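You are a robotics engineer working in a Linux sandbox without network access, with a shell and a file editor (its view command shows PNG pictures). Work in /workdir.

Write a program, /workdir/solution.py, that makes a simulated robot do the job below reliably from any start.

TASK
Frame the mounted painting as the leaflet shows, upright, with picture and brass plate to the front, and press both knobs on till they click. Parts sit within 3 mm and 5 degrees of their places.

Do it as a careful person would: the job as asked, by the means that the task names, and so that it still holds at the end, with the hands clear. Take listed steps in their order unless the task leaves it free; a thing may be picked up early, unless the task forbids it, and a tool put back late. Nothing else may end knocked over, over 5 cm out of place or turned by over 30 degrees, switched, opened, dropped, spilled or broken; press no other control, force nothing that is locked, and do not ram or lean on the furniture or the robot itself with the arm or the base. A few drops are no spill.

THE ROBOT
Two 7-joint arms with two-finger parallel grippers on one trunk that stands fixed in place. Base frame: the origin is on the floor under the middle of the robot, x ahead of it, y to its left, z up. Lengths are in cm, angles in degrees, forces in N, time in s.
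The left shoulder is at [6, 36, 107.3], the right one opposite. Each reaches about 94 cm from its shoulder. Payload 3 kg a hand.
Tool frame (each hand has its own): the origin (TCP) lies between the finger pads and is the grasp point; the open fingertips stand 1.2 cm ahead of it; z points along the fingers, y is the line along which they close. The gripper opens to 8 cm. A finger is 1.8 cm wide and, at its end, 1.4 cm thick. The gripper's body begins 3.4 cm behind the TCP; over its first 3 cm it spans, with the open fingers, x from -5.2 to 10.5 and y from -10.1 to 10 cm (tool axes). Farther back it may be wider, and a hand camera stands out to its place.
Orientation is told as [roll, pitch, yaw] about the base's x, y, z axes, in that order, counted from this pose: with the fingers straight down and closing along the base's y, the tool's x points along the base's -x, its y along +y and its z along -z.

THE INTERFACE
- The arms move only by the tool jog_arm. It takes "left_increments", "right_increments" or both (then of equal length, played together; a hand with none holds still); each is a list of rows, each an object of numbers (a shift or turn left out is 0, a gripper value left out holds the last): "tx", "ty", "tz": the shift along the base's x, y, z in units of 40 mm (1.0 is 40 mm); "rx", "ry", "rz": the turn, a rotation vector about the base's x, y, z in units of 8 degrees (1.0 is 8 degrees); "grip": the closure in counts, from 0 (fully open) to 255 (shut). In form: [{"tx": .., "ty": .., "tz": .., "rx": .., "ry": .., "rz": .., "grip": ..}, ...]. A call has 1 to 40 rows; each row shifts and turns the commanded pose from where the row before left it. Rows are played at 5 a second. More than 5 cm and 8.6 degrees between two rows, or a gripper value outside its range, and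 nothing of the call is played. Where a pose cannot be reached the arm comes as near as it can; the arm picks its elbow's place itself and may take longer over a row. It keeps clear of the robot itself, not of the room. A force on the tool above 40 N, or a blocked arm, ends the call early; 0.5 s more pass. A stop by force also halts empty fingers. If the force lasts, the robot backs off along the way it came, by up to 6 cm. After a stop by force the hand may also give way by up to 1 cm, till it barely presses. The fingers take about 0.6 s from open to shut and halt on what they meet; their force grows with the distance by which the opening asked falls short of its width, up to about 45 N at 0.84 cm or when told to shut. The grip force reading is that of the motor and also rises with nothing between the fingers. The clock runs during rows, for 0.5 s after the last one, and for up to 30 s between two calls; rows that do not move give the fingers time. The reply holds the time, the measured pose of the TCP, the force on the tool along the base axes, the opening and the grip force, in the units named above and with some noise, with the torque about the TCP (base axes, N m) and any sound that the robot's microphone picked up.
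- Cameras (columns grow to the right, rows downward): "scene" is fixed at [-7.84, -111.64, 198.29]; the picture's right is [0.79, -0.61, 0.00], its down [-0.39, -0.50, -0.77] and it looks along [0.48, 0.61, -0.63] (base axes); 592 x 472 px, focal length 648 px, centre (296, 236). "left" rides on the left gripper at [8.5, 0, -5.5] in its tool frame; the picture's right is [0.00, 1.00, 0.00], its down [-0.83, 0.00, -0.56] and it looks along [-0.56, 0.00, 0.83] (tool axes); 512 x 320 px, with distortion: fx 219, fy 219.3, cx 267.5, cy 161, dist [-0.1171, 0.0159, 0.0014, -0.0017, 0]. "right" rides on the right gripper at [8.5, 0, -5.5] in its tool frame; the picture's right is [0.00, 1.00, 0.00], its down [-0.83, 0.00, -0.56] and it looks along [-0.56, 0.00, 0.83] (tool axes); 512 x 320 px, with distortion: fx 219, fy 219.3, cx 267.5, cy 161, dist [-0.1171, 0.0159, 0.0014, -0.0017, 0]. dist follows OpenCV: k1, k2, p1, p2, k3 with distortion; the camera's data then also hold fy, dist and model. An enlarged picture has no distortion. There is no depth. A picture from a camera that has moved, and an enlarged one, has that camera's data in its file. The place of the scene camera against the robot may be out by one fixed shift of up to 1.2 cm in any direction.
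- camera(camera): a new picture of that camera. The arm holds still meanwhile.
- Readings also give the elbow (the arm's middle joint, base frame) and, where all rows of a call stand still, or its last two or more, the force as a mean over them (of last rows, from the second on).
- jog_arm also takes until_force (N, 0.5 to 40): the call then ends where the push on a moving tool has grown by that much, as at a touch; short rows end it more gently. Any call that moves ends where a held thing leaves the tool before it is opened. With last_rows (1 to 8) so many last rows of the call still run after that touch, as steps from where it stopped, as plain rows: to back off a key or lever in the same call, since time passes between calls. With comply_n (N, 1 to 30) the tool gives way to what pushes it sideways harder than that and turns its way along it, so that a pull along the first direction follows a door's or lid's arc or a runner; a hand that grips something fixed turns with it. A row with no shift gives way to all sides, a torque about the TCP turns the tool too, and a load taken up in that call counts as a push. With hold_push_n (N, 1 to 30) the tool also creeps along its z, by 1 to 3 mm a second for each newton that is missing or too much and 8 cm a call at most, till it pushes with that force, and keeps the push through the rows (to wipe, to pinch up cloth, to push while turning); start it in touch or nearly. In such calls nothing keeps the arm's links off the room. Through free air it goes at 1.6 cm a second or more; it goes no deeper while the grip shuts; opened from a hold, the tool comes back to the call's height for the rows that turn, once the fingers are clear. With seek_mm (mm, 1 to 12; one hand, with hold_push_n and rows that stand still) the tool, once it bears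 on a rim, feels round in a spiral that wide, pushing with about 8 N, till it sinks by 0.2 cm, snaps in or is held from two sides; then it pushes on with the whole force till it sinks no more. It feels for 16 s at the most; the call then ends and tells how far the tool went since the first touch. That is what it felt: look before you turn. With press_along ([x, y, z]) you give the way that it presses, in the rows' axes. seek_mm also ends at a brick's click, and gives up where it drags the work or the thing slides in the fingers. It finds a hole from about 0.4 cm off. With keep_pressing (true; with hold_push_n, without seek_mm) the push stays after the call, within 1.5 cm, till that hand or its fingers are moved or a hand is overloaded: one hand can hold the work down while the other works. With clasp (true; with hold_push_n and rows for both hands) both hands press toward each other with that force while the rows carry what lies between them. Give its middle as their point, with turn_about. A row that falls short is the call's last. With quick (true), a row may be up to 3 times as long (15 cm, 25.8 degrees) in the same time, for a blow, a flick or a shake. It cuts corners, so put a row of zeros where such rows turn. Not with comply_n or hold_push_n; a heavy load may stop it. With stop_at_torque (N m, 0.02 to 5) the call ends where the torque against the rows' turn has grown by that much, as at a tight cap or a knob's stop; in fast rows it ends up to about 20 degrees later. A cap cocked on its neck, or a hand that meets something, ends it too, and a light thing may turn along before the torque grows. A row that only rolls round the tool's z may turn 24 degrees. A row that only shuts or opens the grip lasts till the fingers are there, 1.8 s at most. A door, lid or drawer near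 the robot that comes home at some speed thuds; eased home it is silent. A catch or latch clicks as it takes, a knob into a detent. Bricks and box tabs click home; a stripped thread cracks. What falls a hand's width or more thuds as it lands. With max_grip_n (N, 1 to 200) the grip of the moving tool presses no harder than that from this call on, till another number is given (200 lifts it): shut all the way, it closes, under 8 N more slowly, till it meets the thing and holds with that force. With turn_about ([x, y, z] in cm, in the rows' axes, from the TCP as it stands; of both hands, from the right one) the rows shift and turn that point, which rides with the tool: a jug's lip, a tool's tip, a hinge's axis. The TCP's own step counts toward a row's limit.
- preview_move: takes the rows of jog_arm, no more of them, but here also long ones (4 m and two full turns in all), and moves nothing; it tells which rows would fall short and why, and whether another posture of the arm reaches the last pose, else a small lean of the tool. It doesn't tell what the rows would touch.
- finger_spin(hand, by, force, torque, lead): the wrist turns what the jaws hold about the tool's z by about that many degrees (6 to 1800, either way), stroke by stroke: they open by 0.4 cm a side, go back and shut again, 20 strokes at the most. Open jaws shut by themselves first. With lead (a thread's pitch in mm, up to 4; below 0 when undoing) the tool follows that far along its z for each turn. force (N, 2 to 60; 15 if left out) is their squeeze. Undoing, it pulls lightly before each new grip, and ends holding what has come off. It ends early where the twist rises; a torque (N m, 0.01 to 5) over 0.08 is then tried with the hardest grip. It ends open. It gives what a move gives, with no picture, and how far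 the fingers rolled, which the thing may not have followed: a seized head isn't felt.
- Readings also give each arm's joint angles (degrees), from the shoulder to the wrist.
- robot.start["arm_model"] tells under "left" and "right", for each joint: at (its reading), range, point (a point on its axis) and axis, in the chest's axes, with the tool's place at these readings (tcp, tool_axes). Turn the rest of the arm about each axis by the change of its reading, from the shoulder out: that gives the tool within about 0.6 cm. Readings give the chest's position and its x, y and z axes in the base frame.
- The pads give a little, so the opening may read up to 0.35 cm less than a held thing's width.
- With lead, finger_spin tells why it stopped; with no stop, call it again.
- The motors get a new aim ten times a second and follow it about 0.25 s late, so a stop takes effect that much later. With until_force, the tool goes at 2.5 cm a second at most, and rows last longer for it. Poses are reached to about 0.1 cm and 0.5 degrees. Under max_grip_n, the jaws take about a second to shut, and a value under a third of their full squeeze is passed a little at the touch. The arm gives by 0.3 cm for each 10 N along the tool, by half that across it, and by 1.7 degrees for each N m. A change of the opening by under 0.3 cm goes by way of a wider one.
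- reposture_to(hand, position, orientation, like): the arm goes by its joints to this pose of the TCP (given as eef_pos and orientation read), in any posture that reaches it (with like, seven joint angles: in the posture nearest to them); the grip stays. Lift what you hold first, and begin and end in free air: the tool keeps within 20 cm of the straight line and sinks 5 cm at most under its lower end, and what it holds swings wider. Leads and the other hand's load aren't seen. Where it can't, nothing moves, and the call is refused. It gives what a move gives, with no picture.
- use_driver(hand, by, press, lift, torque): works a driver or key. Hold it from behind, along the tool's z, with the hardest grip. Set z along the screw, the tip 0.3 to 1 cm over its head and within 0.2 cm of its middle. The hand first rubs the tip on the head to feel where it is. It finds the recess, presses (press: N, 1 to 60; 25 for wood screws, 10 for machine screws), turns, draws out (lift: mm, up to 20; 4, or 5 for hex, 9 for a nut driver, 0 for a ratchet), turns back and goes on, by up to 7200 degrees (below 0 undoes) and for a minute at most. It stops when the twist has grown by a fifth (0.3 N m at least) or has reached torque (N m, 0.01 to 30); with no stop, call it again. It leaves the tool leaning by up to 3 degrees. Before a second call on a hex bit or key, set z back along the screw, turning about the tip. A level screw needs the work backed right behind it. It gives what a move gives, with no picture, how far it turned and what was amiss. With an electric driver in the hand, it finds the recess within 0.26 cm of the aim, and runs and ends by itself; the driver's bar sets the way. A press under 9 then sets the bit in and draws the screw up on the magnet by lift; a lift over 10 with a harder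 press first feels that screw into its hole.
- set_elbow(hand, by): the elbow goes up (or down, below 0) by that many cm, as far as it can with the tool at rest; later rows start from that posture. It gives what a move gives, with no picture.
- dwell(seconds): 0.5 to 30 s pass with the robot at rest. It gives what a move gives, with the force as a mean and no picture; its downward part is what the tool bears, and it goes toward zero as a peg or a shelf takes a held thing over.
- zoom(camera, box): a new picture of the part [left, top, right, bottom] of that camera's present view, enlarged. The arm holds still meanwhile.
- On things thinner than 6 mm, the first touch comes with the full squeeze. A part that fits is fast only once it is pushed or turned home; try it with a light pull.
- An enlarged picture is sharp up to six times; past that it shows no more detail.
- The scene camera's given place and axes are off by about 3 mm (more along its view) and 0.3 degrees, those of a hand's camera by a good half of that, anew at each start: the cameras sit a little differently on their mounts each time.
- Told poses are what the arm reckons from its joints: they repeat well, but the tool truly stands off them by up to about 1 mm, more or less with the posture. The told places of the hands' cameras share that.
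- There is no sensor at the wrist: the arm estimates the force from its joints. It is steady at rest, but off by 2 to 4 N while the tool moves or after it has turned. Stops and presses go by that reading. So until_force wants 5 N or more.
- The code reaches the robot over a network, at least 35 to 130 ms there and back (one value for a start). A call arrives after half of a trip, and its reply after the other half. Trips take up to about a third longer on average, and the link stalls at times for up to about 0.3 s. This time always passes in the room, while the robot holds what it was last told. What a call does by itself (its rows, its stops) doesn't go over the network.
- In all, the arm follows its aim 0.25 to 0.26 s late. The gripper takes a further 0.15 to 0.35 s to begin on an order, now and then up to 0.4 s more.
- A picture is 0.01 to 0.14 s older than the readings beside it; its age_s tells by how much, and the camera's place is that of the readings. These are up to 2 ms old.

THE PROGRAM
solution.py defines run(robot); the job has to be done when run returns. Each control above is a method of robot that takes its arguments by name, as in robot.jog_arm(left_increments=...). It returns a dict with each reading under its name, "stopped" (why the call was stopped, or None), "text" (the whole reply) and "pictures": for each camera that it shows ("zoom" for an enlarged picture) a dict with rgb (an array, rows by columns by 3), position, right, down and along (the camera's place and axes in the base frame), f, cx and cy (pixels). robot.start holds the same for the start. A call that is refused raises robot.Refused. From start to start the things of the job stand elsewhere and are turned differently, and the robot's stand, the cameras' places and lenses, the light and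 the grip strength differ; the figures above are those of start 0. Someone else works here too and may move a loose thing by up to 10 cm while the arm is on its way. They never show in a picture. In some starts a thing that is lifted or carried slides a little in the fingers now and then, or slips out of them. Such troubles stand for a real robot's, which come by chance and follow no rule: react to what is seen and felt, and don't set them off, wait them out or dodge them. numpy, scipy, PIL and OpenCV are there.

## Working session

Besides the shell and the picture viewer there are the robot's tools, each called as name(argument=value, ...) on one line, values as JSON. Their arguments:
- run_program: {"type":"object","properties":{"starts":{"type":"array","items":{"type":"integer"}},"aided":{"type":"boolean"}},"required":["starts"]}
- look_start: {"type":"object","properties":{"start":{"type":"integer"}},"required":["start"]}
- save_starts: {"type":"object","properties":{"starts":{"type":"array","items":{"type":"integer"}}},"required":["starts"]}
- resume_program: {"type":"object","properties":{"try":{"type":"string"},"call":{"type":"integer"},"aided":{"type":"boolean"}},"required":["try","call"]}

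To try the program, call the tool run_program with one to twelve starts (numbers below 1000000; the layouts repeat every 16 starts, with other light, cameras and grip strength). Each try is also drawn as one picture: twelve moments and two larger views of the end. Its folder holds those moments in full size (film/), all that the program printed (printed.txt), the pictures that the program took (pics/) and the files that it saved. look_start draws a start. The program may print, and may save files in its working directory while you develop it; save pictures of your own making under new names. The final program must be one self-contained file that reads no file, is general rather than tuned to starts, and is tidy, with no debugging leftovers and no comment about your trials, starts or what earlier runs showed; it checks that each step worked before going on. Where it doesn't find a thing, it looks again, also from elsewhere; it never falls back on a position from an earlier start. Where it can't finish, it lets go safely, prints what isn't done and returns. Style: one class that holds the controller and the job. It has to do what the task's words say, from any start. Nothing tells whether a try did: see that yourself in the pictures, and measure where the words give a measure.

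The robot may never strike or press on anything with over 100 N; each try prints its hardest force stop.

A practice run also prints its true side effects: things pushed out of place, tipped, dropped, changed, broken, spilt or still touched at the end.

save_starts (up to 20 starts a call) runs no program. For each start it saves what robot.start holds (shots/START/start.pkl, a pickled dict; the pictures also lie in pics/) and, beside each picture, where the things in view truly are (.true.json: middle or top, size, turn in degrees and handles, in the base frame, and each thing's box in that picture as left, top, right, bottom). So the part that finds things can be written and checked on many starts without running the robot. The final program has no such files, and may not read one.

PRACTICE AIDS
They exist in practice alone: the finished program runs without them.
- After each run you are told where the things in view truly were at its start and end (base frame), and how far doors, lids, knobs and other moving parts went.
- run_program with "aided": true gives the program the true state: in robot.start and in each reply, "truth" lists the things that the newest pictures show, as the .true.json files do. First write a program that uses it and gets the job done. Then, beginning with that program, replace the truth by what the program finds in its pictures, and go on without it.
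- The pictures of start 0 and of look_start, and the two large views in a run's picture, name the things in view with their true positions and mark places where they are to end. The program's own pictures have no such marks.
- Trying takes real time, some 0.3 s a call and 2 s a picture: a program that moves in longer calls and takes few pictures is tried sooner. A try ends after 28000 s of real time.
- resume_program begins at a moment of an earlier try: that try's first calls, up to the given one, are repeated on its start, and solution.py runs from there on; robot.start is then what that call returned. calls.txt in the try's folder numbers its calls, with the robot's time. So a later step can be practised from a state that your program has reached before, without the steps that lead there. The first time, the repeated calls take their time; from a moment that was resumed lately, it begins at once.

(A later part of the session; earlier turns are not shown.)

```bash
cd /workdir/dev && cat geo.py
```

```text
"""Frames a painting with two arms: plinth, posts, four sheets, rail and knobs."""
import itertools
import re
from types import SimpleNamespace

import cv2
import numpy as np
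from scipy.spatial.transform import Rotation

# Lengths are in cm and angles in degrees. A pose is a 4 x 4 matrix; a box is a
# pair (pose of its middle, half sizes).
HANDS = ("left", "right")
OTHER = {"left": "right", "right": "left"}
SIDE = {"left": 1, "right": -1}
X, Y, Z = np.eye(3)


def shift(x=0.0, y=0.0, z=0.0):
    pose = np.eye(4)
    pose[:3, 3] = x if np.ndim(x) else (x, y, z)
    return pose


def turn(axis, degrees):
    pose = np.eye(4)
    pose[:3, :3] = Rotation.from_rotvec(np.asarray(axis) * degrees, degrees=True).as_matrix()
    return pose


def placed(x, y, z, yaw=0.0):
    return shift(x, y, z) @ turn(Z, yaw)


def inverse(pose):
    back = np.eye(4)
    back[:3, :3] = pose[:3, :3].T
    back[:3, 3] = -pose[:3, :3].T @ pose[:3, 3]
    return back


def squared(pose):
    """The pose with the rounding errors taken out of its axes."""
    exact = shift(pose[:3, 3])
    left, _, right = np.linalg.svd(pose[:3, :3])
    exact[:3, :3] = left @ right
    return exact


def apply(pose, points):
    return np.asarray(points, float) @ pose[:3, :3].T + pose[:3, 3]


def unit(v):
    return v / np.maximum(np.linalg.norm(v, axis=-1, keepdims=True), 1e-9)


def difference(a, b):
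    """Shift and turn (rotation vector, base axes) that lead from pose a to pose b."""
    spin = Rotation.from_matrix(b[:3, :3] @ a[:3, :3].T).as_rotvec(degrees=True)
    return b[:3, 3] - a[:3, 3], spin


def distance(a, b):
    return tuple(float(np.linalg.norm(d)) for d in difference(a, b))


def between(a, b, share):
    step, spin = difference(a, b)
    pose = turn(spin, share) @ a
    pose[:3, 3] = a[:3, 3] + step * share
    return pose


def yaw_of(pose):
    return float(np.degrees(np.arctan2(pose[1, 0], pose[0, 0])))


def box(low, high):
    low, high = np.array(low, float), np.array(high, float)
    return shift((low + high) / 2), np.abs(high - low) / 2


def moved(pose, boxes):
    return [(pose @ middle, half) for middle, half in boxes]


def stacked(boxes):
    return np.array([b[0] for b in boxes]), np.array([b[1] for b in boxes])


def gaps(poses_a, halves_a, poses_b, halves_b):
    """For pairs of boxes, a lower bound of their distance (below 0: they overlap)."""
    ra, rb = poses_a[:, :3, :3], poses_b[:, :3, :3]
    r = np.einsum("nki,nkj->nij", ra, rb)
    t = np.einsum("nki,nk->ni", ra, poses_b[:, :3, 3] - poses_a[:, :3, 3])
    size = np.abs(r)
    out_a = np.abs(t) - halves_a - np.einsum("nij,nj->ni", size, halves_b)
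    out_b = np.abs(np.einsum("nij,ni->nj", r, t)) - halves_b - np.einsum("nij,ni->nj", size, halves_a)
    gap = np.maximum(out_a.max(1), out_b.max(1))
    for out in (out_a, out_b):
        gap = np.where(gap > 0, np.maximum(gap, np.linalg.norm(np.maximum(out, 0), axis=1)), gap)
    for i, j in itertools.product(range(3), repeat=2):
        i1, i2, j1, j2 = (i + 1) % 3, (i + 2) % 3, (j + 1) % 3, (j + 2) % 3
        length = np.sqrt(np.maximum(1 - r[:, i, j] ** 2, 1e-9))
        apart = (np.abs(t[:, i2] * r[:, i1, j] - t[:, i1] * r[:, i2, j])
                 - halves_a[:, i1] * size[:, i2, j] - halves_a[:, i2] * size[:, i1, j]
                 - halves_b[:, j1] * size[:, i, j2] - halves_b[:, j2] * size[:, i, j1])
        gap = np.where(length > 0.05, np.maximum(gap, apart / length), gap)
    return gap


def clearance(poses, halves, obstacles, far=8.0):
    """Least gap to the obstacles for each of N sets of boxes (poses: N x B x 4 x 4)."""
    least = np.full(len(poses), far)
    if obstacles:
        others, other_halves = stacked(obstacles)
        local = np.einsum("oki,nbok->nboi", others[:, :3, :3], poses[:, :, None, :3, 3] - others[:, :3, 3])
        outside = np.linalg.norm(np.maximum(np.abs(local) - other_halves, 0), axis=-1)
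        n, b, o = np.nonzero(outside - np.linalg.norm(halves, axis=1)[:, None] < far)
        if len(n):
            np.minimum.at(least, n, gaps(poses[n, b], halves[b], others[o], other_halves[o]))
    return least


def box_clearance(frames, boxes, obstacles):
    """Least gap to the obstacles of a rigid set of boxes at each of the frames."""
    middles, halves = stacked(boxes)
    return clearance(np.array(frames)[:, None] @ middles, halves, obstacles)


# ---------------------------------------------------------------- the robot

DOWN = turn(Y, 180)
CAMERA = shift(8.5, 0, -5.5) @ turn(Y, -34.1) @ turn(Z, 90)
PALM = [box((-2.8, -10.5, -6.0), (2.8, 10.5, -3.2)), box((-3.5, -10.6, -10.5), (3.5, 10.6, -6.0)),
        box((7.0, -2.0, -8.8), (11.3, 2.0, -4.2)), box((3, -1, -10.5), (8, 1, -6)),
        box((-5.6, -2.6, -9.0), (-2, 2.6, -4.1)), box((-5, -5, -16), (5, 5, -10.5))]
PEDESTAL = box((-40, -60, 0), (24, 60, 76))
SHOULDER = {hand: box((-8, 24 * SIDE[hand], 70), (17, 48 * SIDE[hand], 116)) for hand in HANDS}
ARM_LENGTH, WRIST_OFFSET, FLANGE = 71.7, 8.8, 20.7
EASY_POSTURE = np.array([15.0, 10, 5, 110, 0, 70, -45])


def finger_boxes(opening):
    half = opening / 2
    return [box((-0.95, side * a, low), (0.95, side * b, high)) for side in (1, -1)
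            for a, b, low, high in ((half, half + 1.45, -0.9, 1.2), (half + 0.3, half + 2.7, -3.4, -0.9))]


def tool_pose(position, orientation):
    pose = shift(np.array(position))
    pose[:3, :3] = Rotation.from_euler("xyz", orientation, degrees=True).as_matrix() @ DOWN[:3, :3]
    return pose


def arm_chain(reading, hand):
    """The arm's joint axes and link boxes in the base frame, at the model's joint angles."""
    model = reading["arm_model"][hand]
    chest = shift(np.array(reading["chest position"]))
    chest[:3, :3] = np.array(reading["chest axes"]).T
    points, axes = apply(chest, model["point"]), unit(np.array(model["axis"]) @ chest[:3, :3].T)
    tool = shift(np.array(model["tcp"]))
    tool[:3, :3] = Rotation.from_matrix(np.array(model["tool_axes"]).T).as_matrix()
    tool = chest @ tool

    def frame(origin, z, y):
        pose = shift(origin)
        y = unit(y - z * (y @ z))
        pose[:3, :3] = np.c_[np.cross(y, z), y, z]
        return pose

    reach = tool[:3, 2]
    upper = frame(points[1], unit(points[3] - points[1]), axes[3])
    fore = frame(points[4], axes[4] * np.sign(axes[4] @ (points[3] - points[4])), axes[5])
    wrist = frame(points[4], reach, np.cross(reach, tool[:3, 3] - points[4]))
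    links = [(2, upper, box((-7, -10, 20), (7, 10, 39))),
             (4, fore, box((-6, -6, 16), (6, 6, 42))),
             (4, fore, box((-5.5, -6.5, -5.5), (5.5, 13.5, 18))),
             (5, wrist, box((-5.5, -5.5, -5.5), (13.8, 5.5, 6))),
             (6, tool @ turn(Z, 45), box((-3.3, -9.3, -16), (3.3, 0, -10.7)))]
    return SimpleNamespace(at=np.array(model["at"]), limits=np.array(model["range"]), points=points, axes=axes,
                           tool=tool, links=[(j, pose @ b[0], b[1]) for j, pose, b in links])


def forward(chain, angles):
    """For N postures: how each of the seven links has moved (N x 7 x 4 x 4)."""
    change = np.radians(np.atleast_2d(angles) - chain.at)
    skew = np.cross(np.eye(3)[None], chain.axes[:, None])
    spins = np.eye(3) + np.sin(change)[..., None, None] * skew + (1 - np.cos(change))[..., None, None] * (skew @ skew)
    frames = np.zeros(change.shape + (4, 4))
    frames[..., :3, :3], frames[..., 3, 3] = spins, 1
    frames[..., :3, 3] = chain.points - (spins @ chain.points[..., None])[..., 0]
    for j in range(1, 7):
        frames[:, j] = frames[:, j - 1] @ frames[:, j]
    return frames


def arm_boxes(chain, angles, carried):
    """For N postures: the poses and half sizes of the arm's boxes and of those that the tool carries."""
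    frames = forward(chain, angles)
    links = chain.links + [(6, chain.tool @ middle, half) for middle, half in carried]
    return (frames[:, [link[0] for link in links]] @ np.array([link[1] for link in links]),
            np.array([link[2] for link in links]))


def solve_postures(chain, poses, seeds, rounds=45, relax=0.25):
    """Joint angles that put the tool at each pose, and whether each was reached."""
    angles = np.array(seeds, float)
    low, high = chain.limits[:, 0] + 9, chain.limits[:, 1] - 9
    low[3] = 38
    middle, span = (low + high) / 2, (high - low) / 2
    for left in range(rounds, -1, -1):
        frames = forward(chain, angles)
        tool = frames[:, 6] @ chain.tool
        spin = Rotation.from_matrix(poses[:, :3, :3] @ tool[:, :3, :3].transpose(0, 2, 1)).as_rotvec()
        error = np.c_[(poses[:, :3, 3] - tool[:, :3, 3]) / 40, spin]
        size = np.linalg.norm(error, axis=1, keepdims=True)
        if left == 0:
            return angles, size[:, 0] < 0.003
        axes = (frames[..., :3, :3] @ chain.axes[..., None])[..., 0]
        points = (frames[..., :3, :3] @ chain.points[..., None])[..., 0] + frames[..., :3, 3]
        jacobian = np.concatenate([np.cross(axes, tool[:, None, :3, 3] - points) / 40, axes], axis=2)
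        normal = jacobian.transpose(0, 2, 1) @ jacobian + (1e-4 + 0.02 * size[..., None]) * np.eye(6)
        pull = -((angles - middle) / span) ** 7 - np.radians(angles - EASY_POSTURE) * [0.2, 0, 0.4, 0, 0, 0, 0]
        pull *= relax if left > 6 else 0
        rest = error * np.minimum(1, 0.4 / np.maximum(size, 1e-9)) - (pull[:, None] @ jacobian)[:, 0]
        step = pull + (jacobian @ np.linalg.solve(normal, rest[..., None]))[..., 0]
        angles = np.clip(angles + np.degrees(step), low, high)


def posture_cost(chain, angles):
    """How near to the joints' ends, how stretched and how twisted the postures are."""
    room = np.minimum(angles - chain.limits[:, 0], chain.limits[:, 1] - angles)
    room[..., 3] = np.minimum(room[..., 3], angles[..., 3] - 30)
    twist = ((angles - EASY_POSTURE) / [120, 400, 90, 400, 130, 400, 400]) ** 2
    return (np.maximum(1 - room / 40, 0) ** 2).sum(-1) * 3 + twist.sum(-1)


# ---------------------------------------------------------------- the parts

def box_edges(middle, half, sharp=True):
    """Rows of: both ends of an edge, the normals of its two faces, and 1 if it shows as a crease."""
    rows = []
    for axis, a, b in itertools.product(range(3), (-1, 1), (-1, 1)):
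        along, first, second = np.roll(middle[:3, :3].T, -axis, 0)
        sizes = np.roll(half, -axis)
        centre = middle[:3, 3] + a * sizes[1] * first + b * sizes[2] * second
        rows.append(np.r_[centre - sizes[0] * along, centre + sizes[0] * along, a * first, b * second, sharp])
    return rows


def rim_edges(corners, normal):
    return [np.r_[a, b, normal, normal, 1] for a, b in zip(corners, np.roll(corners, -1, 0))]


def circle(radius, y, z, count=20):
    angle = np.linspace(0, 2 * np.pi, count, endpoint=False)
    return np.c_[radius * np.cos(angle), y + radius * np.sin(angle), np.full(count, z)]


def turned_edges(profile, creases=()):
    """Edges of a body turned about z from (radius, z) pairs; but for the creases they show only on its outline."""
    rings = np.array([circle(radius, 0, z) for radius, z in profile])
    ahead = np.roll(rings, -1, 1)
    normals = unit(np.cross(ahead[:-1] + ahead[1:] - rings[:-1] - rings[1:], rings[1:] - rings[:-1]))
    rows = []
    for i, k in itertools.product(range(len(profile) - 1), range(rings.shape[1])):
        rows.append(np.r_[rings[i, k], rings[i + 1, k], normals[i, k], normals[i, k - 1], 0])
        if i:
            rows.append(np.r_[rings[i, k], ahead[i, k], normals[i, k], normals[i - 1, k], i in creases])
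    return rows


def rectangle(half_x, half_y, y, z):
    return np.array([(-half_x, y - half_y, z), (half_x, y - half_y, z), (half_x, y + half_y, z), (-half_x, y + half_y, z)])


# A part's axes are those it has in the finished frame: x to the back, z up. A post's
# grooves face its +y. The plinth's origin is on its top, every other part's at its foot.
SOCKET_Y, PLINTH_HEIGHT = 6.9, 2.4
POST_HEIGHT, TENON, DOWEL = 18.0, 1.8, 2.2
SHEET_WIDTH, SHEET_HEIGHT, SLOT_FLOOR = 12.7, 17.8, 0.6
RAIL_HEIGHT, KNOB_HEIGHT = 1.4, 2.2
GROOVE_X = {"board": 0.99, "painting": 0.33, "mount": -0.33, "pane": -0.99}


def make_shapes():
    def shape(boxes, edges):
        return SimpleNamespace(boxes=boxes, edges=np.array(edges))

    plinth = box((-4, -10.5, -PLINTH_HEIGHT), (4, 10.5, 0))
    sockets = [e for y in (SOCKET_Y, -SOCKET_Y) for e in rim_edges(rectangle(1.14, 0.74, y, 0), Z)]
    post = box((-1.6, -1.1, 0), (1.6, 1.1, POST_HEIGHT))
    tenon = box((-1.1, -0.7, -TENON), (1.1, 0.7, 0))
    tip = POST_HEIGHT + DOWEL
    dowel = turned_edges([(0.4, POST_HEIGHT), (0.4, tip - 0.25), (0.28, tip), (0.01, tip)])
    unbroken = [e for e in box_edges(*post) if not (e[1] > 0 and e[4] > 0 and e[2] == e[5])]
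    rail = box((-1.8, -8.8, 0), (1.8, 8.8, RAIL_HEIGHT))
    holes = [e for y in (SOCKET_Y, -SOCKET_Y) for e in rim_edges(circle(0.5, y, RAIL_HEIGHT, 12), Z)]
    knob = [(0.01, 0), (0.94, 0), (0.94, 0.95), (1.05, 1.35), (1.05, 1.78), (0.81, 2.04), (0.42, 2.22), (0.01, 2.28)]
    block = box((-3, -4, 0), (3, 4, 2.6))
    page = box((-0.1, -21, 0), (0.1, 21, 30.5))
    leaflet = moved(turn(Y, 30), [page, box((0.3, -21, 0), (24, 21, 30))])
    shapes = {
        "plinth": shape([plinth], box_edges(*plinth) + sockets),
        "post": shape([post, tenon, box((-0.3, -0.3, POST_HEIGHT), (0.3, 0.3, tip))],
                      unbroken + [e for e in box_edges(*tenon) if min(e[2], e[5]) < -1] + dowel),
        "rail": shape([rail], box_edges(*rail) + holes),
        "knob": shape([box((-1.0, -1.0, 0), (1.0, 1.0, KNOB_HEIGHT))], turned_edges(knob, (1, 4))),
        "block": shape([block], box_edges(*block)),
        "leaflet": shape(leaflet, box_edges(*leaflet[0], sharp=False)),
    }
    for name in GROOVE_X:
        half = 0.15 if name == "board" else 0.1
        sheet = box((-half, -SHEET_WIDTH / 2, 0), (half, SHEET_WIDTH / 2, SHEET_HEIGHT))
        shapes[name] = shape([sheet], box_edges(*sheet, sharp=False))
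    return shapes


SHAPES = make_shapes()


def resting_poses(kind):
    """The ways in which a part can rest on the table, each with the size of its footprint."""
    if kind == "leaflet":
        return [(shift(-4), np.array([8, 42.0]))]
    turns = [np.eye(4)]
    if kind in ("rail", "knob"):
        turns = [turn(Y, angle) for angle in ((0, 90) if kind == "rail" else (0, 85, 180))]
    if kind == "post":
        turns = [turn(Y, end) @ turn(Z, face) for end in (90, -90) for face in (0, 90)]
    middle, half = SHAPES[kind].boxes[0]
    sizes = [2 * np.abs(spin[:3, :3]) @ half for spin in turns]
    if kind == "knob":
        sizes = [np.array([1.5, 1.5, height]) for height in (KNOB_HEIGHT, 2.0, KNOB_HEIGHT)]
    return [(shift(0, 0, size[2] / 2) @ spin @ inverse(middle), size[:2]) for spin, size in zip(turns, sizes)]


def new_part(kind, pose):
    return SimpleNamespace(kind=kind, pose=pose, block=None, examined=False, seat=None, home=False,
                           holder=None, in_hand=None, width=None, origin=None)


def boxes_of(parts):
    return [b for part in parts for b in moved(part.pose, SHAPES[part.kind].boxes)]


def corners_of(boxes):
    signs = np.array(list(itertools.product((-1, 1), repeat=3)))
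    return np.concatenate([apply(middle, signs * half) for middle, half in boxes])


def middle_of(part):
    return (part.pose @ SHAPES[part.kind].boxes[0][0])[:3, 3]


# ---------------------------------------------------------------- seeing

CELL = 0.25


def project(view, points):
    local = (points - view.pose[:3, 3]) @ view.pose[:3, :3]
    return local[..., :2] / np.maximum(local[..., 2:], 0.1) * view.focal + view.centre


def in_picture(view, pixels, border=0):
    return ((pixels > border) & (pixels < np.array(view.rgb.shape[1::-1]) - 1 - border)).all(-1)


def sample(image, pixels):
    flat = pixels.reshape(-1, pixels.shape[-2], 2).astype(np.float32)
    values = cv2.remap(image, flat, None, cv2.INTER_LINEAR, borderMode=cv2.BORDER_REPLICATE)
    return values.reshape(pixels.shape[:-1] + image.shape[2:])


def hidden(eye, points, boxes, grow=0.0):
    """Which of the points lie behind one of the boxes as seen from the eye."""
    if not boxes or not len(points):
        return np.zeros(len(points), bool)
    poses, halves = stacked(boxes)
    halves = (halves + grow)[:, None]
    start = np.einsum("bki,bk->bi", poses[:, :3, :3], eye - poses[:, :3, 3])[:, None]
    ray = (points - eye) @ poses[:, :3, :3]
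    ray[np.abs(ray) < 1e-9] = 1e-9
    a, b = (-halves - start) / ray, (halves - start) / ray
    enter, leave = np.minimum(a, b).max(-1), np.maximum(a, b).min(-1)
    return ((enter < leave) & (enter > 0) & (enter < 1)).any(0)


def edge_points(view, group, others, spacing=7.0):
    """Points on the visible edges of a group of parts, with the edges' directions and numbers."""
    eye = view.pose[:3, 3]
    ends, seen = [], []
    for part in group:
        edges = SHAPES[part.kind].edges
        sight = unit(apply(inverse(part.pose), eye) - (edges[:, :3] + edges[:, 3:6]) / 2)
        first, second = (sight * edges[:, 6:9]).sum(1), (sight * edges[:, 9:12]).sum(1)
        seen.append((first * second <= 0) | ((edges[:, 12] > 0) & (np.minimum(first, second) > 0.12)))
        ends.append(apply(part.pose, edges[:, :6].reshape(-1, 2, 3)))
    ends = np.concatenate(ends)[np.concatenate(seen)]
    length = np.linalg.norm(np.diff(project(view, ends), axis=1)[:, 0], axis=1)
    counts = np.where(length > 1.5, np.clip(length / spacing, 1, 120), 0).astype(int)
    number = np.repeat(np.arange(len(ends)), counts)
    share = (np.arange(len(number)) - (np.cumsum(counts) - counts)[number] + 0.5) / counts[number]
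    along = (ends[:, 1] - ends[:, 0])[number]
    points = ends[number, 0] + share[:, None] * along
    keep = in_picture(view, project(view, points), 4) & ((points - eye) @ view.pose[:3, 2] > 3)
    solid = [p for p in group + others if p.kind != "pane"]
    keep[keep] = ~(hidden(eye, points[keep], boxes_of([p for p in solid if p.kind != "knob"]), -0.04)
                   | hidden(eye, points[keep], view.robot, 0.15))
    return points[keep], unit(along[keep]), number[keep]


def edge_normals(view, points, directions):
    pixels = project(view, points)
    tangent = unit(project(view, points + 0.01 * directions) - pixels + 1e-9)
    return pixels, tangent[..., ::-1] * [-1, 1]


def edge_offsets(view, pixels, normals, number, reach):
    """How far along its normal the likeliest picture edge lies from each pixel, and its strength."""
    steps = np.arange(-reach - 2, reach + 2.1, 0.5)
    line = pixels[:, None] + steps[:, None] * normals[:, None]
    beside = 2 * (normals[:, ::-1] * [-1, 1])[:, None]
    profile = sum(sample(view.lab, line + k * beside) for k in (-1, 0, 1)) / 3
    slope = np.linalg.norm(profile[:, 2:] - profile[:, :-2], axis=-1)
    same = (number[1:] == number[:-1])[:, None]
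    pooled = slope.copy()
    pooled[1:] += 0.5 * np.where(same, slope[:-1], slope[1:])
    pooled[:-1] += 0.5 * np.where(same, slope[1:], slope[:-1])
    pooled[[0, -1]] += 0.5 * slope[[0, -1]]
    before, here, after = pooled[:, :-2] / 2, pooled[:, 1:-1] / 2, pooled[:, 2:] / 2
    steps = steps[2:-2]
    merit = np.where((here > before) & (here >= after), here / (here + 3), 0) * np.exp(-0.7 * (steps / reach) ** 2)
    rows, best = np.arange(len(merit)), merit.argmax(1)
    before, here, after = before[rows, best], here[rows, best], after[rows, best]
    offsets = steps[best] + 0.25 * np.clip((after - before) / np.maximum(2 * here - before - after, 1e-6), -1, 1)
    return offsets, np.where(merit[rows, best] > 0, here, 0)


def edge_field(view, blur):
    """The picture's edges as a blurred field of doubled gradient angles."""
    dx, dy = (cv2.Sobel(view.lab, cv2.CV_32F, k, 1 - k) / 8 for k in (1, 0))
    xx, yy, xy = (dx * dx).sum(-1), (dy * dy).sum(-1), (dx * dy).sum(-1)
    return cv2.GaussianBlur(np.dstack([xx - yy, 2 * xy]) / (xx + yy + 2.5)[..., None], (0, 0), blur)


def move_group(group, motion):
    for part in group:
        part.pose = squared(motion @ part.pose)


def edge_weights(number):
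    """Weights for the points of numbered edges, so that the long edges don't outvote the short ones."""
    return np.maximum(1, np.bincount(number)[number] / 5) ** -0.6


def likely_motions(views, group, others, motions, grain, count=1):
    """Some of the motions, well apart, that lay the group's edges best on the pictures' edges."""
    scores = np.zeros(len(motions))
    for view in views:
        points, directions, number = edge_points(view, group, others, 10.0)
        if len(points) < 5:
            continue
        field = edge_field(view, max(1.0, grain * view.focal / np.median(np.linalg.norm(points - view.pose[:3, 3], axis=1))))
        spins = motions[:, :3, :3].transpose(0, 2, 1)
        pixels, normals = edge_normals(view, points @ spins + motions[:, None, :3, 3], directions @ spins)
        doubled = np.stack([normals[..., 0] ** 2 - normals[..., 1] ** 2, 2 * normals[..., 0] * normals[..., 1]], -1)
        scores += ((sample(field, pixels) * doubled).sum(-1) * in_picture(view, pixels)) @ edge_weights(number)
    corners = corners_of(boxes_of(group)[:1]) @ motions[:, :3, :3].transpose(0, 2, 1) + motions[:, None, :3, 3]
    best = []
    for _ in range(count):
        best.append(scores.argmax())
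        scores[np.linalg.norm(corners - corners[best[-1]], axis=-1).max(1) < 0.55] = -np.inf
    return list(motions[best])


def plane_motions(frame, reach, step, swing, swing_step):
    """Shifts along a frame's x and y with turns about its z, as motions in the base frame."""
    offsets = np.arange(-reach, reach + 1e-6, step)
    shifts = np.array([shift(x, y) for x in offsets for y in offsets])
    turns = np.array([turn(Z, a) for a in np.arange(-swing, swing + 1e-6, swing_step)])
    return frame @ (shifts[:, None] @ turns).reshape(-1, 4, 4) @ inverse(frame)


def small_motion(vector):
    return shift(vector[:3]) @ turn(vector[3:6], np.degrees(1))


def fit(views, bodies, others, camera_slack=(0.0, 0.0, 0.0), reaches=(9, 6, 4, 3, 2.5, 2.5)):
    """Lays the edges of rigid groups of parts on the pictures' edges by least squares.

    A body is (group, frame, slack): how far the group may shift along and turn about the
    frame's axes. camera_slack tells how far each camera may shift, turn and change its focal
    length. Returns, for each body, the share of its edge points that lie on an edge and their
    number, and each camera's change.
    """
    cameras = sorted({view.camera for view in views})
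    slack = [np.r_[body[2][:3], np.radians(body[2][3:])] for body in bodies]
    slack += [np.r_[[camera_slack[0]] * 3, [np.radians(camera_slack[1])] * 3, camera_slack[2]]] * len(cameras)
    stiffness = 1 / np.maximum(np.concatenate(slack), 1e-6) ** 2
    total = np.zeros(len(stiffness))
    everything = [part for body in bodies for part in body[0]] + others
    for reach in reaches:
        rows, misses, weights, tallies = [], [], [], np.zeros((len(bodies), 3))
        for view, (b, (group, frame, _)) in itertools.product(views, enumerate(bodies)):
            rest = [part for part in everything if not any(part is member for member in group)]
            points, directions, number = edge_points(view, group, rest)
            if len(points) < 2:
                continue
            pixels, normals = edge_normals(view, points, directions)
            offsets, strength = edge_offsets(view, pixels, normals, number, reach)
            local = apply(inverse(view.pose), points)
            scale = view.focal / local[:, 2:]
            outward = ((pixels - view.centre) * normals).sum(1, keepdims=True)
            slope = np.c_[normals * scale, -outward / local[:, 2:]]
            in_frame = slope @ view.pose[:3, :3].T @ frame[:3, :3]
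            row = np.zeros((len(points), len(total)))
            row[:, 6 * b:6 * b + 6] = np.c_[in_frame, np.cross(apply(inverse(frame), points), in_frame)]
            first = 6 * len(bodies) + 7 * cameras.index(view.camera)
            row[:, first:first + 7] = np.c_[-slope, -np.cross(local, slope), outward]
            variance = (0.3 ** 2 + (0.02 * scale[:, 0]) ** 2) * np.maximum(1, np.bincount(number)[number] / 5)
            rows.append(row)
            misses.append(offsets)
            weights.append(np.clip(strength - 0.7, 0, 2.5) / 2.5 / variance)
            on_edge = (strength > 1.0) & (np.abs(offsets) < np.maximum(1.5, 0.04 * scale[:, 0]))
            tallies[b] += edge_weights(number) @ on_edge, edge_weights(number).sum(), len(points)
        if not rows:
            break
        rows, misses, weights = np.concatenate(rows), np.concatenate(misses), np.concatenate(weights)
        step = np.zeros(len(total))
        for width in (1.0, 0.5, 0.35, 0.3):
            weight = weights / (1 + ((misses - rows @ step) / (width * reach)) ** 2) ** 2
            step = np.linalg.solve(rows.T @ (rows * weight[:, None]) + np.diag(stiffness),
                                   rows.T @ (misses * weight) - stiffness * total)
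        total += step
        for b, (group, frame, _) in enumerate(bodies):
            move_group(group, frame @ small_motion(step[6 * b:6 * b + 6]) @ inverse(frame))
        for view in views:
            change = step[6 * len(bodies) + 7 * cameras.index(view.camera):][:7]
            view.pose, view.focal = view.pose @ small_motion(change), view.focal * (1 + change[6])
    matches = [(found / max(weight, 1), int(count)) for found, weight, count in tallies]
    return matches, dict(zip(cameras, total[6 * len(bodies):].reshape(-1, 7)))


def make_view(camera, picture, robot_boxes, error=np.eye(4), focal_scale=1.0):
    pose = shift(np.array(picture["position"]))
    pose[:3, :3] = Rotation.from_matrix(np.c_[picture["right"], picture["down"], picture["along"]]).as_matrix()
    view = SimpleNamespace(camera=camera, rgb=np.asarray(picture["rgb"]), pose=pose @ error, robot=robot_boxes,
                           focal=picture["f"] * focal_scale, centre=np.array([picture["cx"], picture["cy"]]) - 0.5)
    return develop(view)


def develop(view):
    smooth = cv2.GaussianBlur(view.rgb.astype(np.float32) / 255, (0, 0), 0.8)
    view.lab = cv2.cvtColor(smooth, cv2.COLOR_RGB2Lab) * np.float32([0.8, 1, 1])
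    view.tint = np.log((smooth[..., 1:2] + 0.04) / (smooth[..., ::2] + 0.04))
    return view


def look_up(view, image, points):
    """The image's values where the points show, and which of the points are in the picture."""
    pixels = project(view, points)
    column, row = (np.clip(pixels[..., k].round(), 0, image.shape[1 - k] - 1).astype(int) for k in (0, 1))
    return image[row, column], in_picture(view, pixels) & ((points - view.pose[:3, 3]) @ view.pose[:3, 2] > 1)


def lattice(middle, half, step):
    """Evenly spread points in a box."""
    axes = [np.linspace(-h, h, 2 * int(h / step) + 1) if h >= step else [0.0] for h in half]
    return apply(middle, np.stack(np.meshgrid(*axes, indexing="ij"), -1))


def footprint(plan, covered, size, yaws, ring=1.0):
    """How well, and where, a rectangle best fits a covered patch of a plan of the table."""
    centre, found = plan[len(plan) // 2, plan.shape[1] // 2], []
    inner, outer = (tuple(2 * int(s / CELL / 2) + 1 for s in size[::-1] + grow) for grow in (-0.2, 2 * ring + 0.5))
    share = np.prod(inner) / np.prod(outer)
    reach = np.linalg.norm(plan[0, 0] - centre)
    square = lattice(np.eye(4), (reach, reach, 0), CELL)[:, :, 0, :2].astype(np.float32)
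    for yaw in yaws:
        spots = square @ turn(Z, yaw)[:2, :2].T.astype(np.float32) + np.float32(centre[:2])
        turned = sample(covered, (spots - np.float32(plan[0, 0, :2]))[..., ::-1] / CELL)
        inside = cv2.blur(turned, inner)
        score = 3 * inside - 2 - (cv2.blur(turned, outer) - share * inside) / (1 - share)
        best = np.unravel_index(score.argmax(), score.shape)
        found.append((float(score[best]), placed(*spots[best], 0, yaw)))
    return max(found, key=lambda entry: entry[0])
```

```bash
cd /workdir/dev && sed -n 1,480p ctl.py
```

```text
# ---------------------------------------------------------------- grasps

def top_grasp(height, yaw, lean=0.0):
    """The tool from above in a part's axes; at yaw +-90 the fingers close along the part's x."""
    return shift(0, 0, height) @ turn(X, lean) @ turn(Z, yaw) @ DOWN


def seating_grasps(kind):
    """Grasps with which a part can be put in its place, each with a penalty."""
    if kind == "knob":
        return [(top_grasp(1.55, yaw), 0.0) for yaw in range(0, 360, 30)]
    if kind == "rail":
        return [(top_grasp(1.5, yaw), 0.0) for yaw in (90, -90)]
    height, offsets = (POST_HEIGHT - 0.6, [0]) if kind == "post" else (SHEET_HEIGHT - 1.9, [0, 3, -3])
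    return [(shift(0, y, 0) @ top_grasp(height, yaw, lean), abs(lean) / 8 + abs(y) / 4)
            for y in offsets for yaw in (90, -90) for lean in (0, 12, -12)]


def leaning_grasps(kind):
    """Grasps on a standing knob or a flat rail that keep the hand off what stands beside it."""
    if kind == "knob":
        return [(top_grasp(1.8, yaw) @ turn(Y, lean), 2.0) for yaw in range(0, 360, 30) for lean in (25, -25)]
    if kind == "rail":
        return [(shift(0, y, 0) @ top_grasp(1.7, yaw, lean), 1.5 + abs(y) / 4 + abs(lean) / 20)
                for y in (0, 4, -4) for yaw in (90, -90) for lean in (0, 20, -20)]
    return []


def side_grasps(kind):
    """Grasps that leave the top of a part free for the other hand."""
    if kind == "post":
        return [(shift(0, 0, z) @ turn(Z, face) @ top_grasp(0, yaw, 90 + lean) @ shift(0, 0, -0.45),
                 abs(z - 8.5) / 4 + abs(lean) / 25)
                for z in (1.5, 3.5, 5.5, 7, 8.5, 10.5, 12.5) for face in (0, 90, 180, 270)
                for yaw in (90, -90) for lean in (0, 15, -15, 30, -30)]
    if kind == "rail":
        return [(shift(0, y, RAIL_HEIGHT / 2) @ turn(Y, face) @ top_grasp(0.8, yaw), 0.0)
                for y in (7.8, -7.8) for face in (90, -90) for yaw in (90, -90)]
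    if kind in GROOVE_X:
        return [(shift(0, side * (SHEET_WIDTH / 2 - 1.4), 0) @ top_grasp(z, yaw, -side * lean), abs(z - 9) / 8)
                for side in (1, -1) for z in (6, 9, 12, 15) for yaw in (90, -90) for lean in (30, 45, 60, 75, 90)]
    return []


def tumbling_grasps(knob):
    """Leaning grasps on a knob that lies or stands on its head; leaning the other way turns its head up."""
    head = knob.pose[:3, 2]
    yaws = range(0, 360, 30) if head[2] < -0.7 else [np.degrees(np.arctan2(head[1], head[0]))]
    return [(inverse(knob.pose) @ placed(*middle_of(knob), yaw) @ shift(ahead, 0, above) @ turn(Y, lean)
             @ turn(Z, roll) @ DOWN, 0.0)
            for yaw in yaws for ahead, above, lean, roll in ((0.5, 0.68, 24, 180), (0.55, 0.85, 48, 0))]


def approaches(kind):
    """How the open fingers may come to a part: twist, tilt, spare opening, and the risk in that."""
    if kind in GROOVE_X:
        return [(0, tilt, 3.0 if tilt < 30 else 4.0, tilt / 12) for tilt in range(0, 43, 6)]
    twists, tilts = (0,) if kind == "knob" else (0, 12, -12), (0,) if kind == "rail" else (0, 10, -10)
    return [(twist, tilt, spare, abs(twist) / 8 + abs(tilt) / 4 + 0.8 * (spare < 2))
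            for twist in twists for tilt in tilts for spare in (1.0, 2.0)]


def about(point, spin):
    return shift(point) @ spin @ shift(-np.asarray(point, float))


def sliding_way(start, end):
    """Poses that take a sheet with its block across the table: it turns, slides face first and turns again."""
    step, spin = difference(start, end)
    swing = 0.0
    if np.linalg.norm(step) > 0.8:
        swing = (np.degrees(np.arctan2(step[1], step[0])) - yaw_of(start) - spin[2] / 2 + 90) % 180 - 90 + spin[2] / 2
    turned = start @ turn(Z, swing)
    return [start @ turn(Z, swing / 2), turned, shift(step / 2) @ turned, shift(step) @ turned, end]


def grasp_width(kind, grasp):
    return 2.2 if kind == "knob" else 2 * float(np.abs(grasp[:3, 1]) @ SHAPES[kind].boxes[0][1])


def pinched(kind, grasp):
    """The grasp after the flat pads have squared and centred the part."""
    axis = unit(grasp[:3, 1] * [1, 1, 0]) if kind == "knob" else np.round(grasp[:3, 1])
    exact = shift(grasp[:3, 3] - axis * (axis @ (grasp[:3, 3] - SHAPES[kind].boxes[0][0][:3, 3])))
    exact[:3, :3] = Rotation.align_vectors([axis], [grasp[:3, 1]])[0].as_matrix() @ grasp[:3, :3]
    return squared(exact)


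def leaving_room(kind, grasps, others):
    """Those of the grasps beside which a second hand can take the part with one of the others."""
    def hand(grasp):
        return moved(grasp, PALM + finger_boxes(grasp_width(kind, grasp) + 2.5))

    if not others:
        return []
    second = np.array([stacked(hand(other))[0] for other, _ in others])
    halves = stacked(hand(others[0][0]))[1]
    return [(grasp, penalty) for grasp, penalty in grasps if clearance(second, halves, hand(grasp)).max() > 2.0]


REST = {hand: placed(46, 40 * SIDE[hand], 120) @ DOWN for hand in HANDS}
JOINT_LEVER = np.radians([75, 75, 45, 55, 25, 35, 15])
ON_TABLE = np.array([0.5, 0.5, 0, 0, 0, 4])
ON_ITS_SIDE = np.array([0.5, 0.5, 0.03, 4, 4, 15])
IN_SLOT = np.array([0.5, 0.5, 0, 0, 1, 4])
BETWEEN_PADS = np.array([0.5, 0.05, 0.5, 0.4, 4, 0.03])
IN_SOCKET = np.array([0.03, 0.03, 0, 2, 0.2, 1.5])
MOVABLE = ("post", "rail", "knob", *GROOVE_X)
STANDING = np.array([0.2, 0.2, 0.05, 0.1, 0.1, 1])
SEATED = np.array([0.03, 0.03, 0.5, 0.1, 0.1, 0.1])
PUSH = {"post": 22, "rail": 14, "knob": 32}
TUMBLE = 72
ARM_SLACK = (0.06, 0.06, 0.0)


class Framer:
    """Controls the robot and does the job. A step that goes wrong raises RuntimeError."""

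    def __init__(self, robot):
        self.robot, self.reading = robot, robot.start
        self.chain = {hand: arm_chain(robot.start, hand) for hand in HANDS}
        self.lens = {hand: robot.start["pictures"][hand] for hand in HANDS}
        self.camera_error = {hand: np.eye(4) for hand in HANDS}
        self.focal_scale = dict.fromkeys(HANDS, 1.0)
        self.table_low, self.table_high = np.array([54.0, -95, 70]), np.array([125.0, 43, 75])
        self.table_tint = {}
        self.parts, self.unknown = [], []
        self.bound = {}
        self.random = np.random.default_rng(0)
        self.clicked = self.calibrated = False

    # ------------------------------------------------------------ state

    def send(self, control, **arguments):
        reply = getattr(self.robot, control)(**arguments)
        if "left_eef_pos" in reply:
            self.reading = reply
            self.clicked |= bool(re.search("heard:.*(snap|click)", reply["text"]))
            for part in self.parts:
                if part.holder:
                    part.pose = self.tool(part.holder) @ part.in_hand
        return reply

    def tool(self, hand):
        return tool_pose(self.reading[f"{hand}_eef_pos"], self.reading[f"{hand}_orientation"])

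    def angles(self, hand):
        return np.array(self.reading[f"{hand}_joint angles"])

    def opening(self, hand):
        return self.reading[f"{hand}_grip_width"]

    def load(self, hand):
        return next((part for part in self.parts if part.holder == hand), None)

    def held(self):
        return [part for part in self.parts if part.holder]

    def all_of(self, *kinds):
        return [part for part in self.parts if part.kind in kinds]

    def but(self, group):
        return [part for part in self.parts if not any(part is member for member in group)]

    @property
    def plinth(self):
        return self.all_of("plinth")[0]

    @property
    def frame(self):
        return [self.plinth] + [part for part in self.parts if part.seat is not None]

    def hand_boxes(self, hand, opening=None, loaded=True):
        """The boxes of a hand, and of what it holds, in the tool's axes."""
        boxes = PALM + finger_boxes(self.opening(hand) if opening is None else opening)
        part = self.load(hand)
        return boxes + moved(part.in_hand, SHAPES[part.kind].boxes) if part and loaded else boxes

    def whole_arm(self, hand, angles=None, opening=None):
        angles = self.angles(hand) if angles is None else angles
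        poses, halves = arm_boxes(self.chain[hand], angles, self.hand_boxes(hand, opening, loaded=False))
        return list(zip(poses[0], halves))

    def obstacles(self, hand, ignore=(), other_arm=True):
        parts = [part for part in self.but(ignore) if part.holder != hand]
        fixed = [box(self.table_low, self.table_high), PEDESTAL, SHOULDER[OTHER[hand]]] + self.unknown
        return fixed + boxes_of(parts) + (self.whole_arm(OTHER[hand]) if other_arm else [])

    def check_loads(self):
        for hand in HANDS:
            part = self.load(hand)
            if part and self.opening(hand) < 0.2 * part.width:
                part.holder, self.parts = None, self.but([part])
                self.set_opening(hand, 2)
                raise RuntimeError(f"the {part.kind} slipped out of the {hand} hand")

    # ------------------------------------------------------------ planning

    def plans(self, hand, routes, carried, obstacles, penalty=None, margin=0.15, most=120):
        """Some of the routes (lists of tool poses) that the arm can follow freely, the cheapest first."""
        routes = np.array(routes)
        if not len(routes):
            return []
        penalty = np.zeros(len(routes)) if penalty is None else np.array(penalty, float)
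        flange = routes[:, :, :3, 3] - FLANGE * routes[:, :, :3, 2] - self.chain[hand].points[0]
        along = (flange * routes[:, :, :3, 2]).sum(-1)
        across = np.sqrt(np.maximum((flange ** 2).sum(-1) - along ** 2, 0))
        index = np.nonzero(np.hypot(along, across - WRIST_OFFSET).max(1) < ARM_LENGTH)[0]
        index = index[np.argsort(penalty[index], kind="stable")]
        free = []
        for first in range(0, len(index), most):
            batch = index[first:first + most]
            room = box_clearance(routes[batch].reshape(-1, 4, 4), carried, obstacles)
            free += list(batch[room.reshape(len(batch), -1).min(1) > margin])
            if len(free) >= most or free and first + most >= len(index):
                found, free = self.follow(hand, routes, free, carried, obstacles, penalty, margin), []
                if found:
                    return found
        return []

    def follow(self, hand, routes, index, carried, obstacles, penalty, margin):
        """Works out the arm's postures along the chosen routes, and keeps those in which it is free."""
        chain = self.chain[hand]
        seeds = [self.angles(hand)] + [np.r_[EASY_POSTURE[:6], roll] for roll in (-140, -45, 50)]
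        angles, index, steps = np.tile(seeds, (len(index), 1)), np.repeat(index, len(seeds)), []
        for k in range(routes.shape[1]):
            angles, reached = solve_postures(chain, routes[index, k], angles, *((12, 0.0) if k else ()))
            index, angles, steps = index[reached], angles[reached], [s[reached] for s in steps + [angles]]
            if not len(index):
                return []
        steps = np.stack(steps, 1)
        poses, halves = arm_boxes(chain, steps.reshape(-1, 7), carried)
        links = len(chain.links)
        room = np.minimum(clearance(poses[:, :links], halves[:links], obstacles) - 0.5,
                          clearance(poses[:, links:links + len(PALM)], halves[links:links + len(PALM)], obstacles))
        room = room.reshape(len(index), -1).min(1)
        travel = np.abs(steps[:, -1] - self.angles(hand)).max(1) / 300
        cost = penalty[index] + posture_cost(chain, steps).max(1) + 1.2 * np.maximum(1.5 - room, 0) + travel
        found = {}
        for i in np.argsort(cost):
            if room[i] > margin:
                found.setdefault(index[i], SimpleNamespace(hand=hand, index=index[i], route=routes[index[i]],
                                                           angles=steps[i], cost=cost[i]))
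        return list(found.values())

    def joint_path(self, hand, goal):
        """Postures from the present one to the goal, joined by free straight lines."""
        chain, start = self.chain[hand], self.angles(hand)
        carried, obstacles, part = self.hand_boxes(hand), self.obstacles(hand), self.load(hand)

        def room(angles):
            poses, halves = arm_boxes(chain, angles, carried)
            least = clearance(poses, halves, obstacles, 3.0)
            if part:
                least = np.minimum(least, poses[:, -len(SHAPES[part.kind].boxes), 0, 3] - self.table_low[0])
            return least

        ends = np.minimum(room(np.array([start, goal])), 2.0) - 0.15

        def advance(a, b):
            """How far the arm gets on the straight line from posture a to b, and whether it arrives."""
            line = np.linspace(a, b, int(np.abs(b - a) @ JOINT_LEVER / 2.5) + 2)
            need = np.minimum(ends[0] + 0.04 * np.abs(line - start) @ JOINT_LEVER,
                              ends[1] + 0.04 * np.abs(line - goal) @ JOINT_LEVER)
            blocked = np.nonzero(room(line) < np.minimum(need, 1.8))[0]
            return (line[max(blocked[0] - 2, 0)], False) if len(blocked) else (b, True)

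        def grow(tree, target):
            branch = min(tree, key=lambda branch: np.linalg.norm((branch[-1] - target) * JOINT_LEVER))
            reached, arrived = advance(branch[-1], target)
            tree.append(branch + [reached])
            return arrived

        if advance(start, goal)[1]:
            return [goal]
        tools = forward(chain, [start, goal])[:, 6] @ chain.tool
        lifts = np.array([shift(x, y * SIDE[hand], z) for x, y in ((0, 0), (-6, 0), (0, 15)) for z in (8, 16, 24, 0)])
        raised = solve_postures(chain, (lifts @ tools[:, None]).reshape(-1, 4, 4),
                                np.repeat([start, goal], len(lifts), 0), 15, 0.0)[0].reshape(2, -1, 7)
        trees = [[start]], [[goal]]
        for k in range(500):
            this, pick = k % 2, k // 2
            if pick < len(lifts):
                target = raised[this, pick]
            else:
                share, (a, b) = self.random.uniform(), self.random.integers(len(lifts), size=2)
                target = raised[0, a] * share + raised[1, b] * (1 - share)
                target += self.random.normal(0, [7, 7, 7, 7, 14, 14, 20]) * (1 + k / 150)
            grow(trees[this], np.clip(target, chain.limits[:, 0] + 9, chain.limits[:, 1] - 9))
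            if grow(trees[1 - this], trees[this][-1][-1]):
                corners, path = trees[0][-1] + trees[1][-1][-2::-1], [start]
                while len(corners) > 1:
                    corners = corners[next((i for i in range(len(corners) - 1, 1, -1) if advance(corners[0], corners[i])[1]), 1):]
                    path.append(corners[0])
                return path[1:]
        raise RuntimeError(f"the {hand} arm finds no free way")

    # ------------------------------------------------------------ moving

    def travel(self, hand, goal):
        """Brings an arm through free air into a posture."""
        chain, start = self.chain[hand], self.angles(hand)
        if np.abs(goal - start).max() < 1:
            return
        for corner in self.joint_path(hand, goal):
            pieces = int((np.abs(corner - start) / [40, 30, 40, 40, 60, 50, 90]).max()) + 1
            for angles in np.linspace(start, corner, pieces + 1)[1:]:
                way = forward(chain, np.linspace(self.angles(hand), angles, 5)[1:])[:, 6] @ chain.tool
                turns = Rotation.from_matrix((way[-1] @ inverse(DOWN))[:3, :3]).as_euler("xyz", degrees=True)
                try:
                    reply = self.send("reposture_to", hand=hand, position=way[-1][:3, 3].tolist(),
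                                      orientation=turns.tolist(), like=angles.tolist())
                except self.robot.Refused:
                    reply = self.glide(hand, *way)
                self.check_loads()
                if reply["stopped"] or distance(self.tool(hand), way[-1])[0] > 1.0:
                    raise RuntimeError(f"the {hand} arm was stopped on its way")
            start = corner

    def glide(self, hand, *poses, step=2.0, hold=0, **options):
        """Moves the tool along straight lines through the poses."""
        rows, here = [], self.tool(hand)
        for pose in poses:
            offset, spin = difference(here, pose)
            count = int(max(np.linalg.norm(offset) / step, np.linalg.norm(spin) / min(3 * step, 7))) + 1
            values = np.r_[offset / 4, spin / 8] / count
            rows += [dict(zip(("tx", "ty", "tz", "rx", "ry", "rz"), values.tolist()))] * count
            here = pose
        rows += [{"tx": 0.0}] * hold
        for first in range(0, len(rows), 40):
            reply = self.send("jog_arm", **{f"{hand}_increments": rows[first:first + 40]}, **options)
            if reply["stopped"]:
                break
        self.check_loads()
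        return reply

    def nudge(self, hand, offset, **options):
        return self.glide(hand, shift(np.array(offset, float)) @ self.tool(hand), **options)

    def set_opening(self, hand, width):
        if width == 0 or abs(width - self.opening(hand)) > 0.3:
            self.send("jog_arm", **{f"{hand}_increments": [{"grip": int(round(255 * (1 - min(width, 8) / 8)))}]})

    def settle(self, hand, goal, tip, tolerance=0.03):
        """Moves the tool to the goal and, sinking a little, works off the joints' play at a point in its axes."""
        self.glide(hand, goal, step=1.0, hold=1)
        if distance(self.tool(hand), goal)[1] > 0.45:
            self.glide(hand, goal, hold=1)
        for k in range(7):
            miss = (apply(goal, tip) - apply(self.tool(hand), tip)) * [1, 1, 0]
            if k and np.abs(miss).max() < tolerance:
                break
            self.nudge(hand, 0.7 * miss - (0.04 if k else 0.15) * Z, hold=1)

    def rest(self, hand):
        if self.load(hand) is None and distance(self.tool(hand), REST[hand])[0] > 2:
            self.travel(hand, solve_postures(self.chain[hand], REST[hand][None], [np.r_[EASY_POSTURE[:6], 0]])[0][0])

    # ------------------------------------------------------------ looking

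    def look_at(self, hand, points, toward, reach, spread=20.0, subject=(), extra=()):
        """Brings a hand's camera where it sees the points from about the given direction."""
        centre, toward = points.mean(0), unit(np.array(toward, float))
        across = unit(np.cross(toward, X if abs(toward[0]) < 0.7 else Z))
        blocking = boxes_of([p for p in self.but(subject) if p.kind != "pane"]) + self.whole_arm(OTHER[hand])
        poses, penalty = [], []
        for off, around in [(0, 0)] + list(itertools.product((spread / 2, spread), range(0, 360, 60))):
            way = apply(turn(toward, around) @ turn(across, off), toward)
            for scale in (1.0, 1.25):
                eye = shift(centre + way * reach * scale)
                sideways = unit(np.cross(way, np.cross(across, way)))
                eye[:3, :3] = np.c_[sideways, np.cross(-way, sideways), -way]
                unseen = hidden(eye[:3, 3], points, blocking).mean()
                for roll in range(0, 360, 30):
                    camera = eye @ turn(Z, roll) @ turn(X, -11)
                    local = apply(inverse(camera), points)
                    spot = local[:, :2] / np.maximum(local[:, 2:], 0.1)
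                    outside = ((np.abs(spot[:, 0]) > 1.1) | (spot[:, 1] < -0.72) | (spot[:, 1] > 0.25)).mean()
                    poses.append(camera @ inverse(CAMERA))
                    penalty.append(off / spread + 3 * (scale - 1) + 6 * unseen + 4 * outside + self.random.uniform(0, 0.3))
        found = self.plans(hand, np.array(poses)[:, None], self.hand_boxes(hand, 8), self.obstacles(hand) + list(extra),
                           penalty, margin=2.0, most=150)
        if not found:
            if spread > 50:
                raise RuntimeError(f"the {hand} camera finds no place to look from")
            return self.look_at(hand, points, toward, 1.1 * reach, spread + 16, subject, extra)
        self.travel(hand, found[0].angles[0])
        self.set_opening(hand, 8)

    def photo(self, hand, points=None, border=1.0):
        """An enlarged picture of the points, or of all that the hand's camera sees."""
        lens = self.lens[hand]
        size = np.array(lens["rgb"].shape[1::-1], float)
        low, high = np.zeros(2), size
        if points is not None:
            local = apply(inverse(self.tool(hand) @ CAMERA), points)
            local[:, 2] = np.maximum(local[:, 2], 0.6 * np.linalg.norm(local[:, :2], axis=1))
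            matrix = np.array([[lens["f"], 0, lens["cx"]], [0, lens["f"], lens["cy"]], [0, 0, 1]])
            pixels = cv2.projectPoints(local, np.zeros(3), np.zeros(3), matrix, np.array(lens["dist"], float))[0][:, 0]
            pad = border * lens["f"] / local[:, 2:]
            low, high = np.clip((pixels - pad).min(0), 0, size), np.clip((pixels + pad).max(0), 0, size)
            half = np.maximum((high - low) / 2, size / 12)
            middle = np.clip((low + high) / 2, half, size - half)
            low, high = middle - half, middle + half
        reply = self.send("zoom", camera=hand, box=np.r_[low, high].round().astype(int).tolist())
        robot = moved(self.tool(hand), finger_boxes(self.opening(hand)) + PALM[:2]) + self.whole_arm(OTHER[hand])
        return make_view(hand, reply["pictures"]["zoom"], robot, self.camera_error[hand], self.focal_scale[hand])

    def measure(self, views, bodies, camera_slack=(0, 0, 0), **options):
        return fit(views, bodies, self.but([part for body in bodies for part in body[0]]), camera_slack, **options)

    def agreement(self, group, views):
        """The share of a group's edges that the pictures show just where they should be."""
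        return self.measure(views, [(group, group[0].pose, np.zeros(6))], reaches=(3,))[0][0][0]

    def group_of(self, part):
        """The parts that stand or lie together with this one."""
        return self.frame if part.kind == "plinth" else [part] + ([part.block] if part.block else [])

    def body(self, part):
        """A part on the table as a body for fitting."""
        if part.block:
            return self.group_of(part), part.pose, IN_SLOT
        return self.group_of(part), shift(middle_of(part)), ON_TABLE

    def misfit(self, group, views):
        """The area by which the outline of a group on the table differs from what the pictures show."""
        middle, half = boxes_of([group[0].block or group[0]])[0]
        reach = np.linalg.norm(half) + 2
        spots = lattice(shift(*middle[:2, 3], self.table_high[2]), (reach, reach, 0), 0.4).reshape(-1, 3)
        outside = (np.abs(apply(inverse(middle), spots + 0.6 * Z)) - half).max(1)
        on_table = ((spots[:, :2] > self.table_low[:2] + 2.2) & (spots[:, :2] < self.table_high[:2] - 2.2)).all(1)
        inner, around = spots[outside < -0.35] + 0.6 * Z, spots[(outside < 1.6) & on_table]
        if not len(inner) or not len(around):
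            return 0.0
        wrong = []
        for view in views:
            bare = self.mask(view)
            missing, inside = look_up(view, bare, inner)
            if inside.mean() > 0.3:
                inside &= ~hidden(view.pose[:3, 3], inner, boxes_of(self.all_of(*GROOVE_X)), 0.15)
                clear, shown = look_up(view, bare, around)
                shown &= ~hidden(view.pose[:3, 3], around, boxes_of(self.but(group) + group) + view.robot, 0.45)
                wrong.append(0.16 * (missing[inside].sum() + (1 - clear[shown]).sum()))
        return float(np.median(wrong)) if wrong else 99.0

    def match(self, part, views, reach=1.5, swing=9):
        """Fits a part on the table to the pictures; returns how well it fits, from 0 to 1."""
        group, spot = self.group_of(part), shift(middle_of(part))
        motions = plane_motions(spot, reach, 0.25, swing, 1.5)
        move_group(group, likely_motions(views, group, self.but(group), motions, 0.15)[0])
        share, count = self.measure(views, [self.body(part)])[0][0]
        return share * min(1, count / 20) / (1 + (self.misfit(group, views) / 1.5) ** 2)

    def match_knob(self, knob, views, reach):
        """Like match, for a knob that may stand, lie on its side or stand on its head."""
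        spot, trials = shift(*middle_of(knob)[:2], self.table_high[2]), []
        for rest, _ in resting_poses("knob"):
            lying = abs(rest[2, 2]) < 0.5
            for yaw in range(0, 360, 30 if lying else 360):
                knob.pose = spot @ turn(Z, yaw) @ rest
                move_group([knob], likely_motions(views, [knob], self.but([knob]), plane_motions(spot, reach, 0.2, 0, 1), 0.15)[0])
                share, count = self.measure(views, [([knob], shift(middle_of(knob)), ON_ITS_SIDE if lying else ON_TABLE)])[0][0]
                quality = share * min(1, count / 15) / (1 + self.misfit([knob], views) ** 2)
                quality *= min(1, 2 * self.colour_share(views, "brass", lattice(shift(middle_of(knob)), [0.4] * 3, 0.2)))
                trials.append((quality + 0.06 * (rest[2, 2] > 0.5), knob.pose))
                if quality > 0.9 and rest[2, 2] > 0.5:
                    return quality
        quality, knob.pose = max(trials, key=lambda trial: trial[0])
        return quality

    def refind(self, part, views, reach=1.5):
        """Updates where a part on the table is; raises if the pictures don't show it near there."""
        before = part.pose
        if (self.match_knob if part.kind == "knob" else self.match)(part, views, reach) < 0.4:
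            move_group(self.group_of(part), before @ inverse(part.pose))
            part.examined = False
            raise RuntimeError(f"the {part.kind} is not where it was")
```

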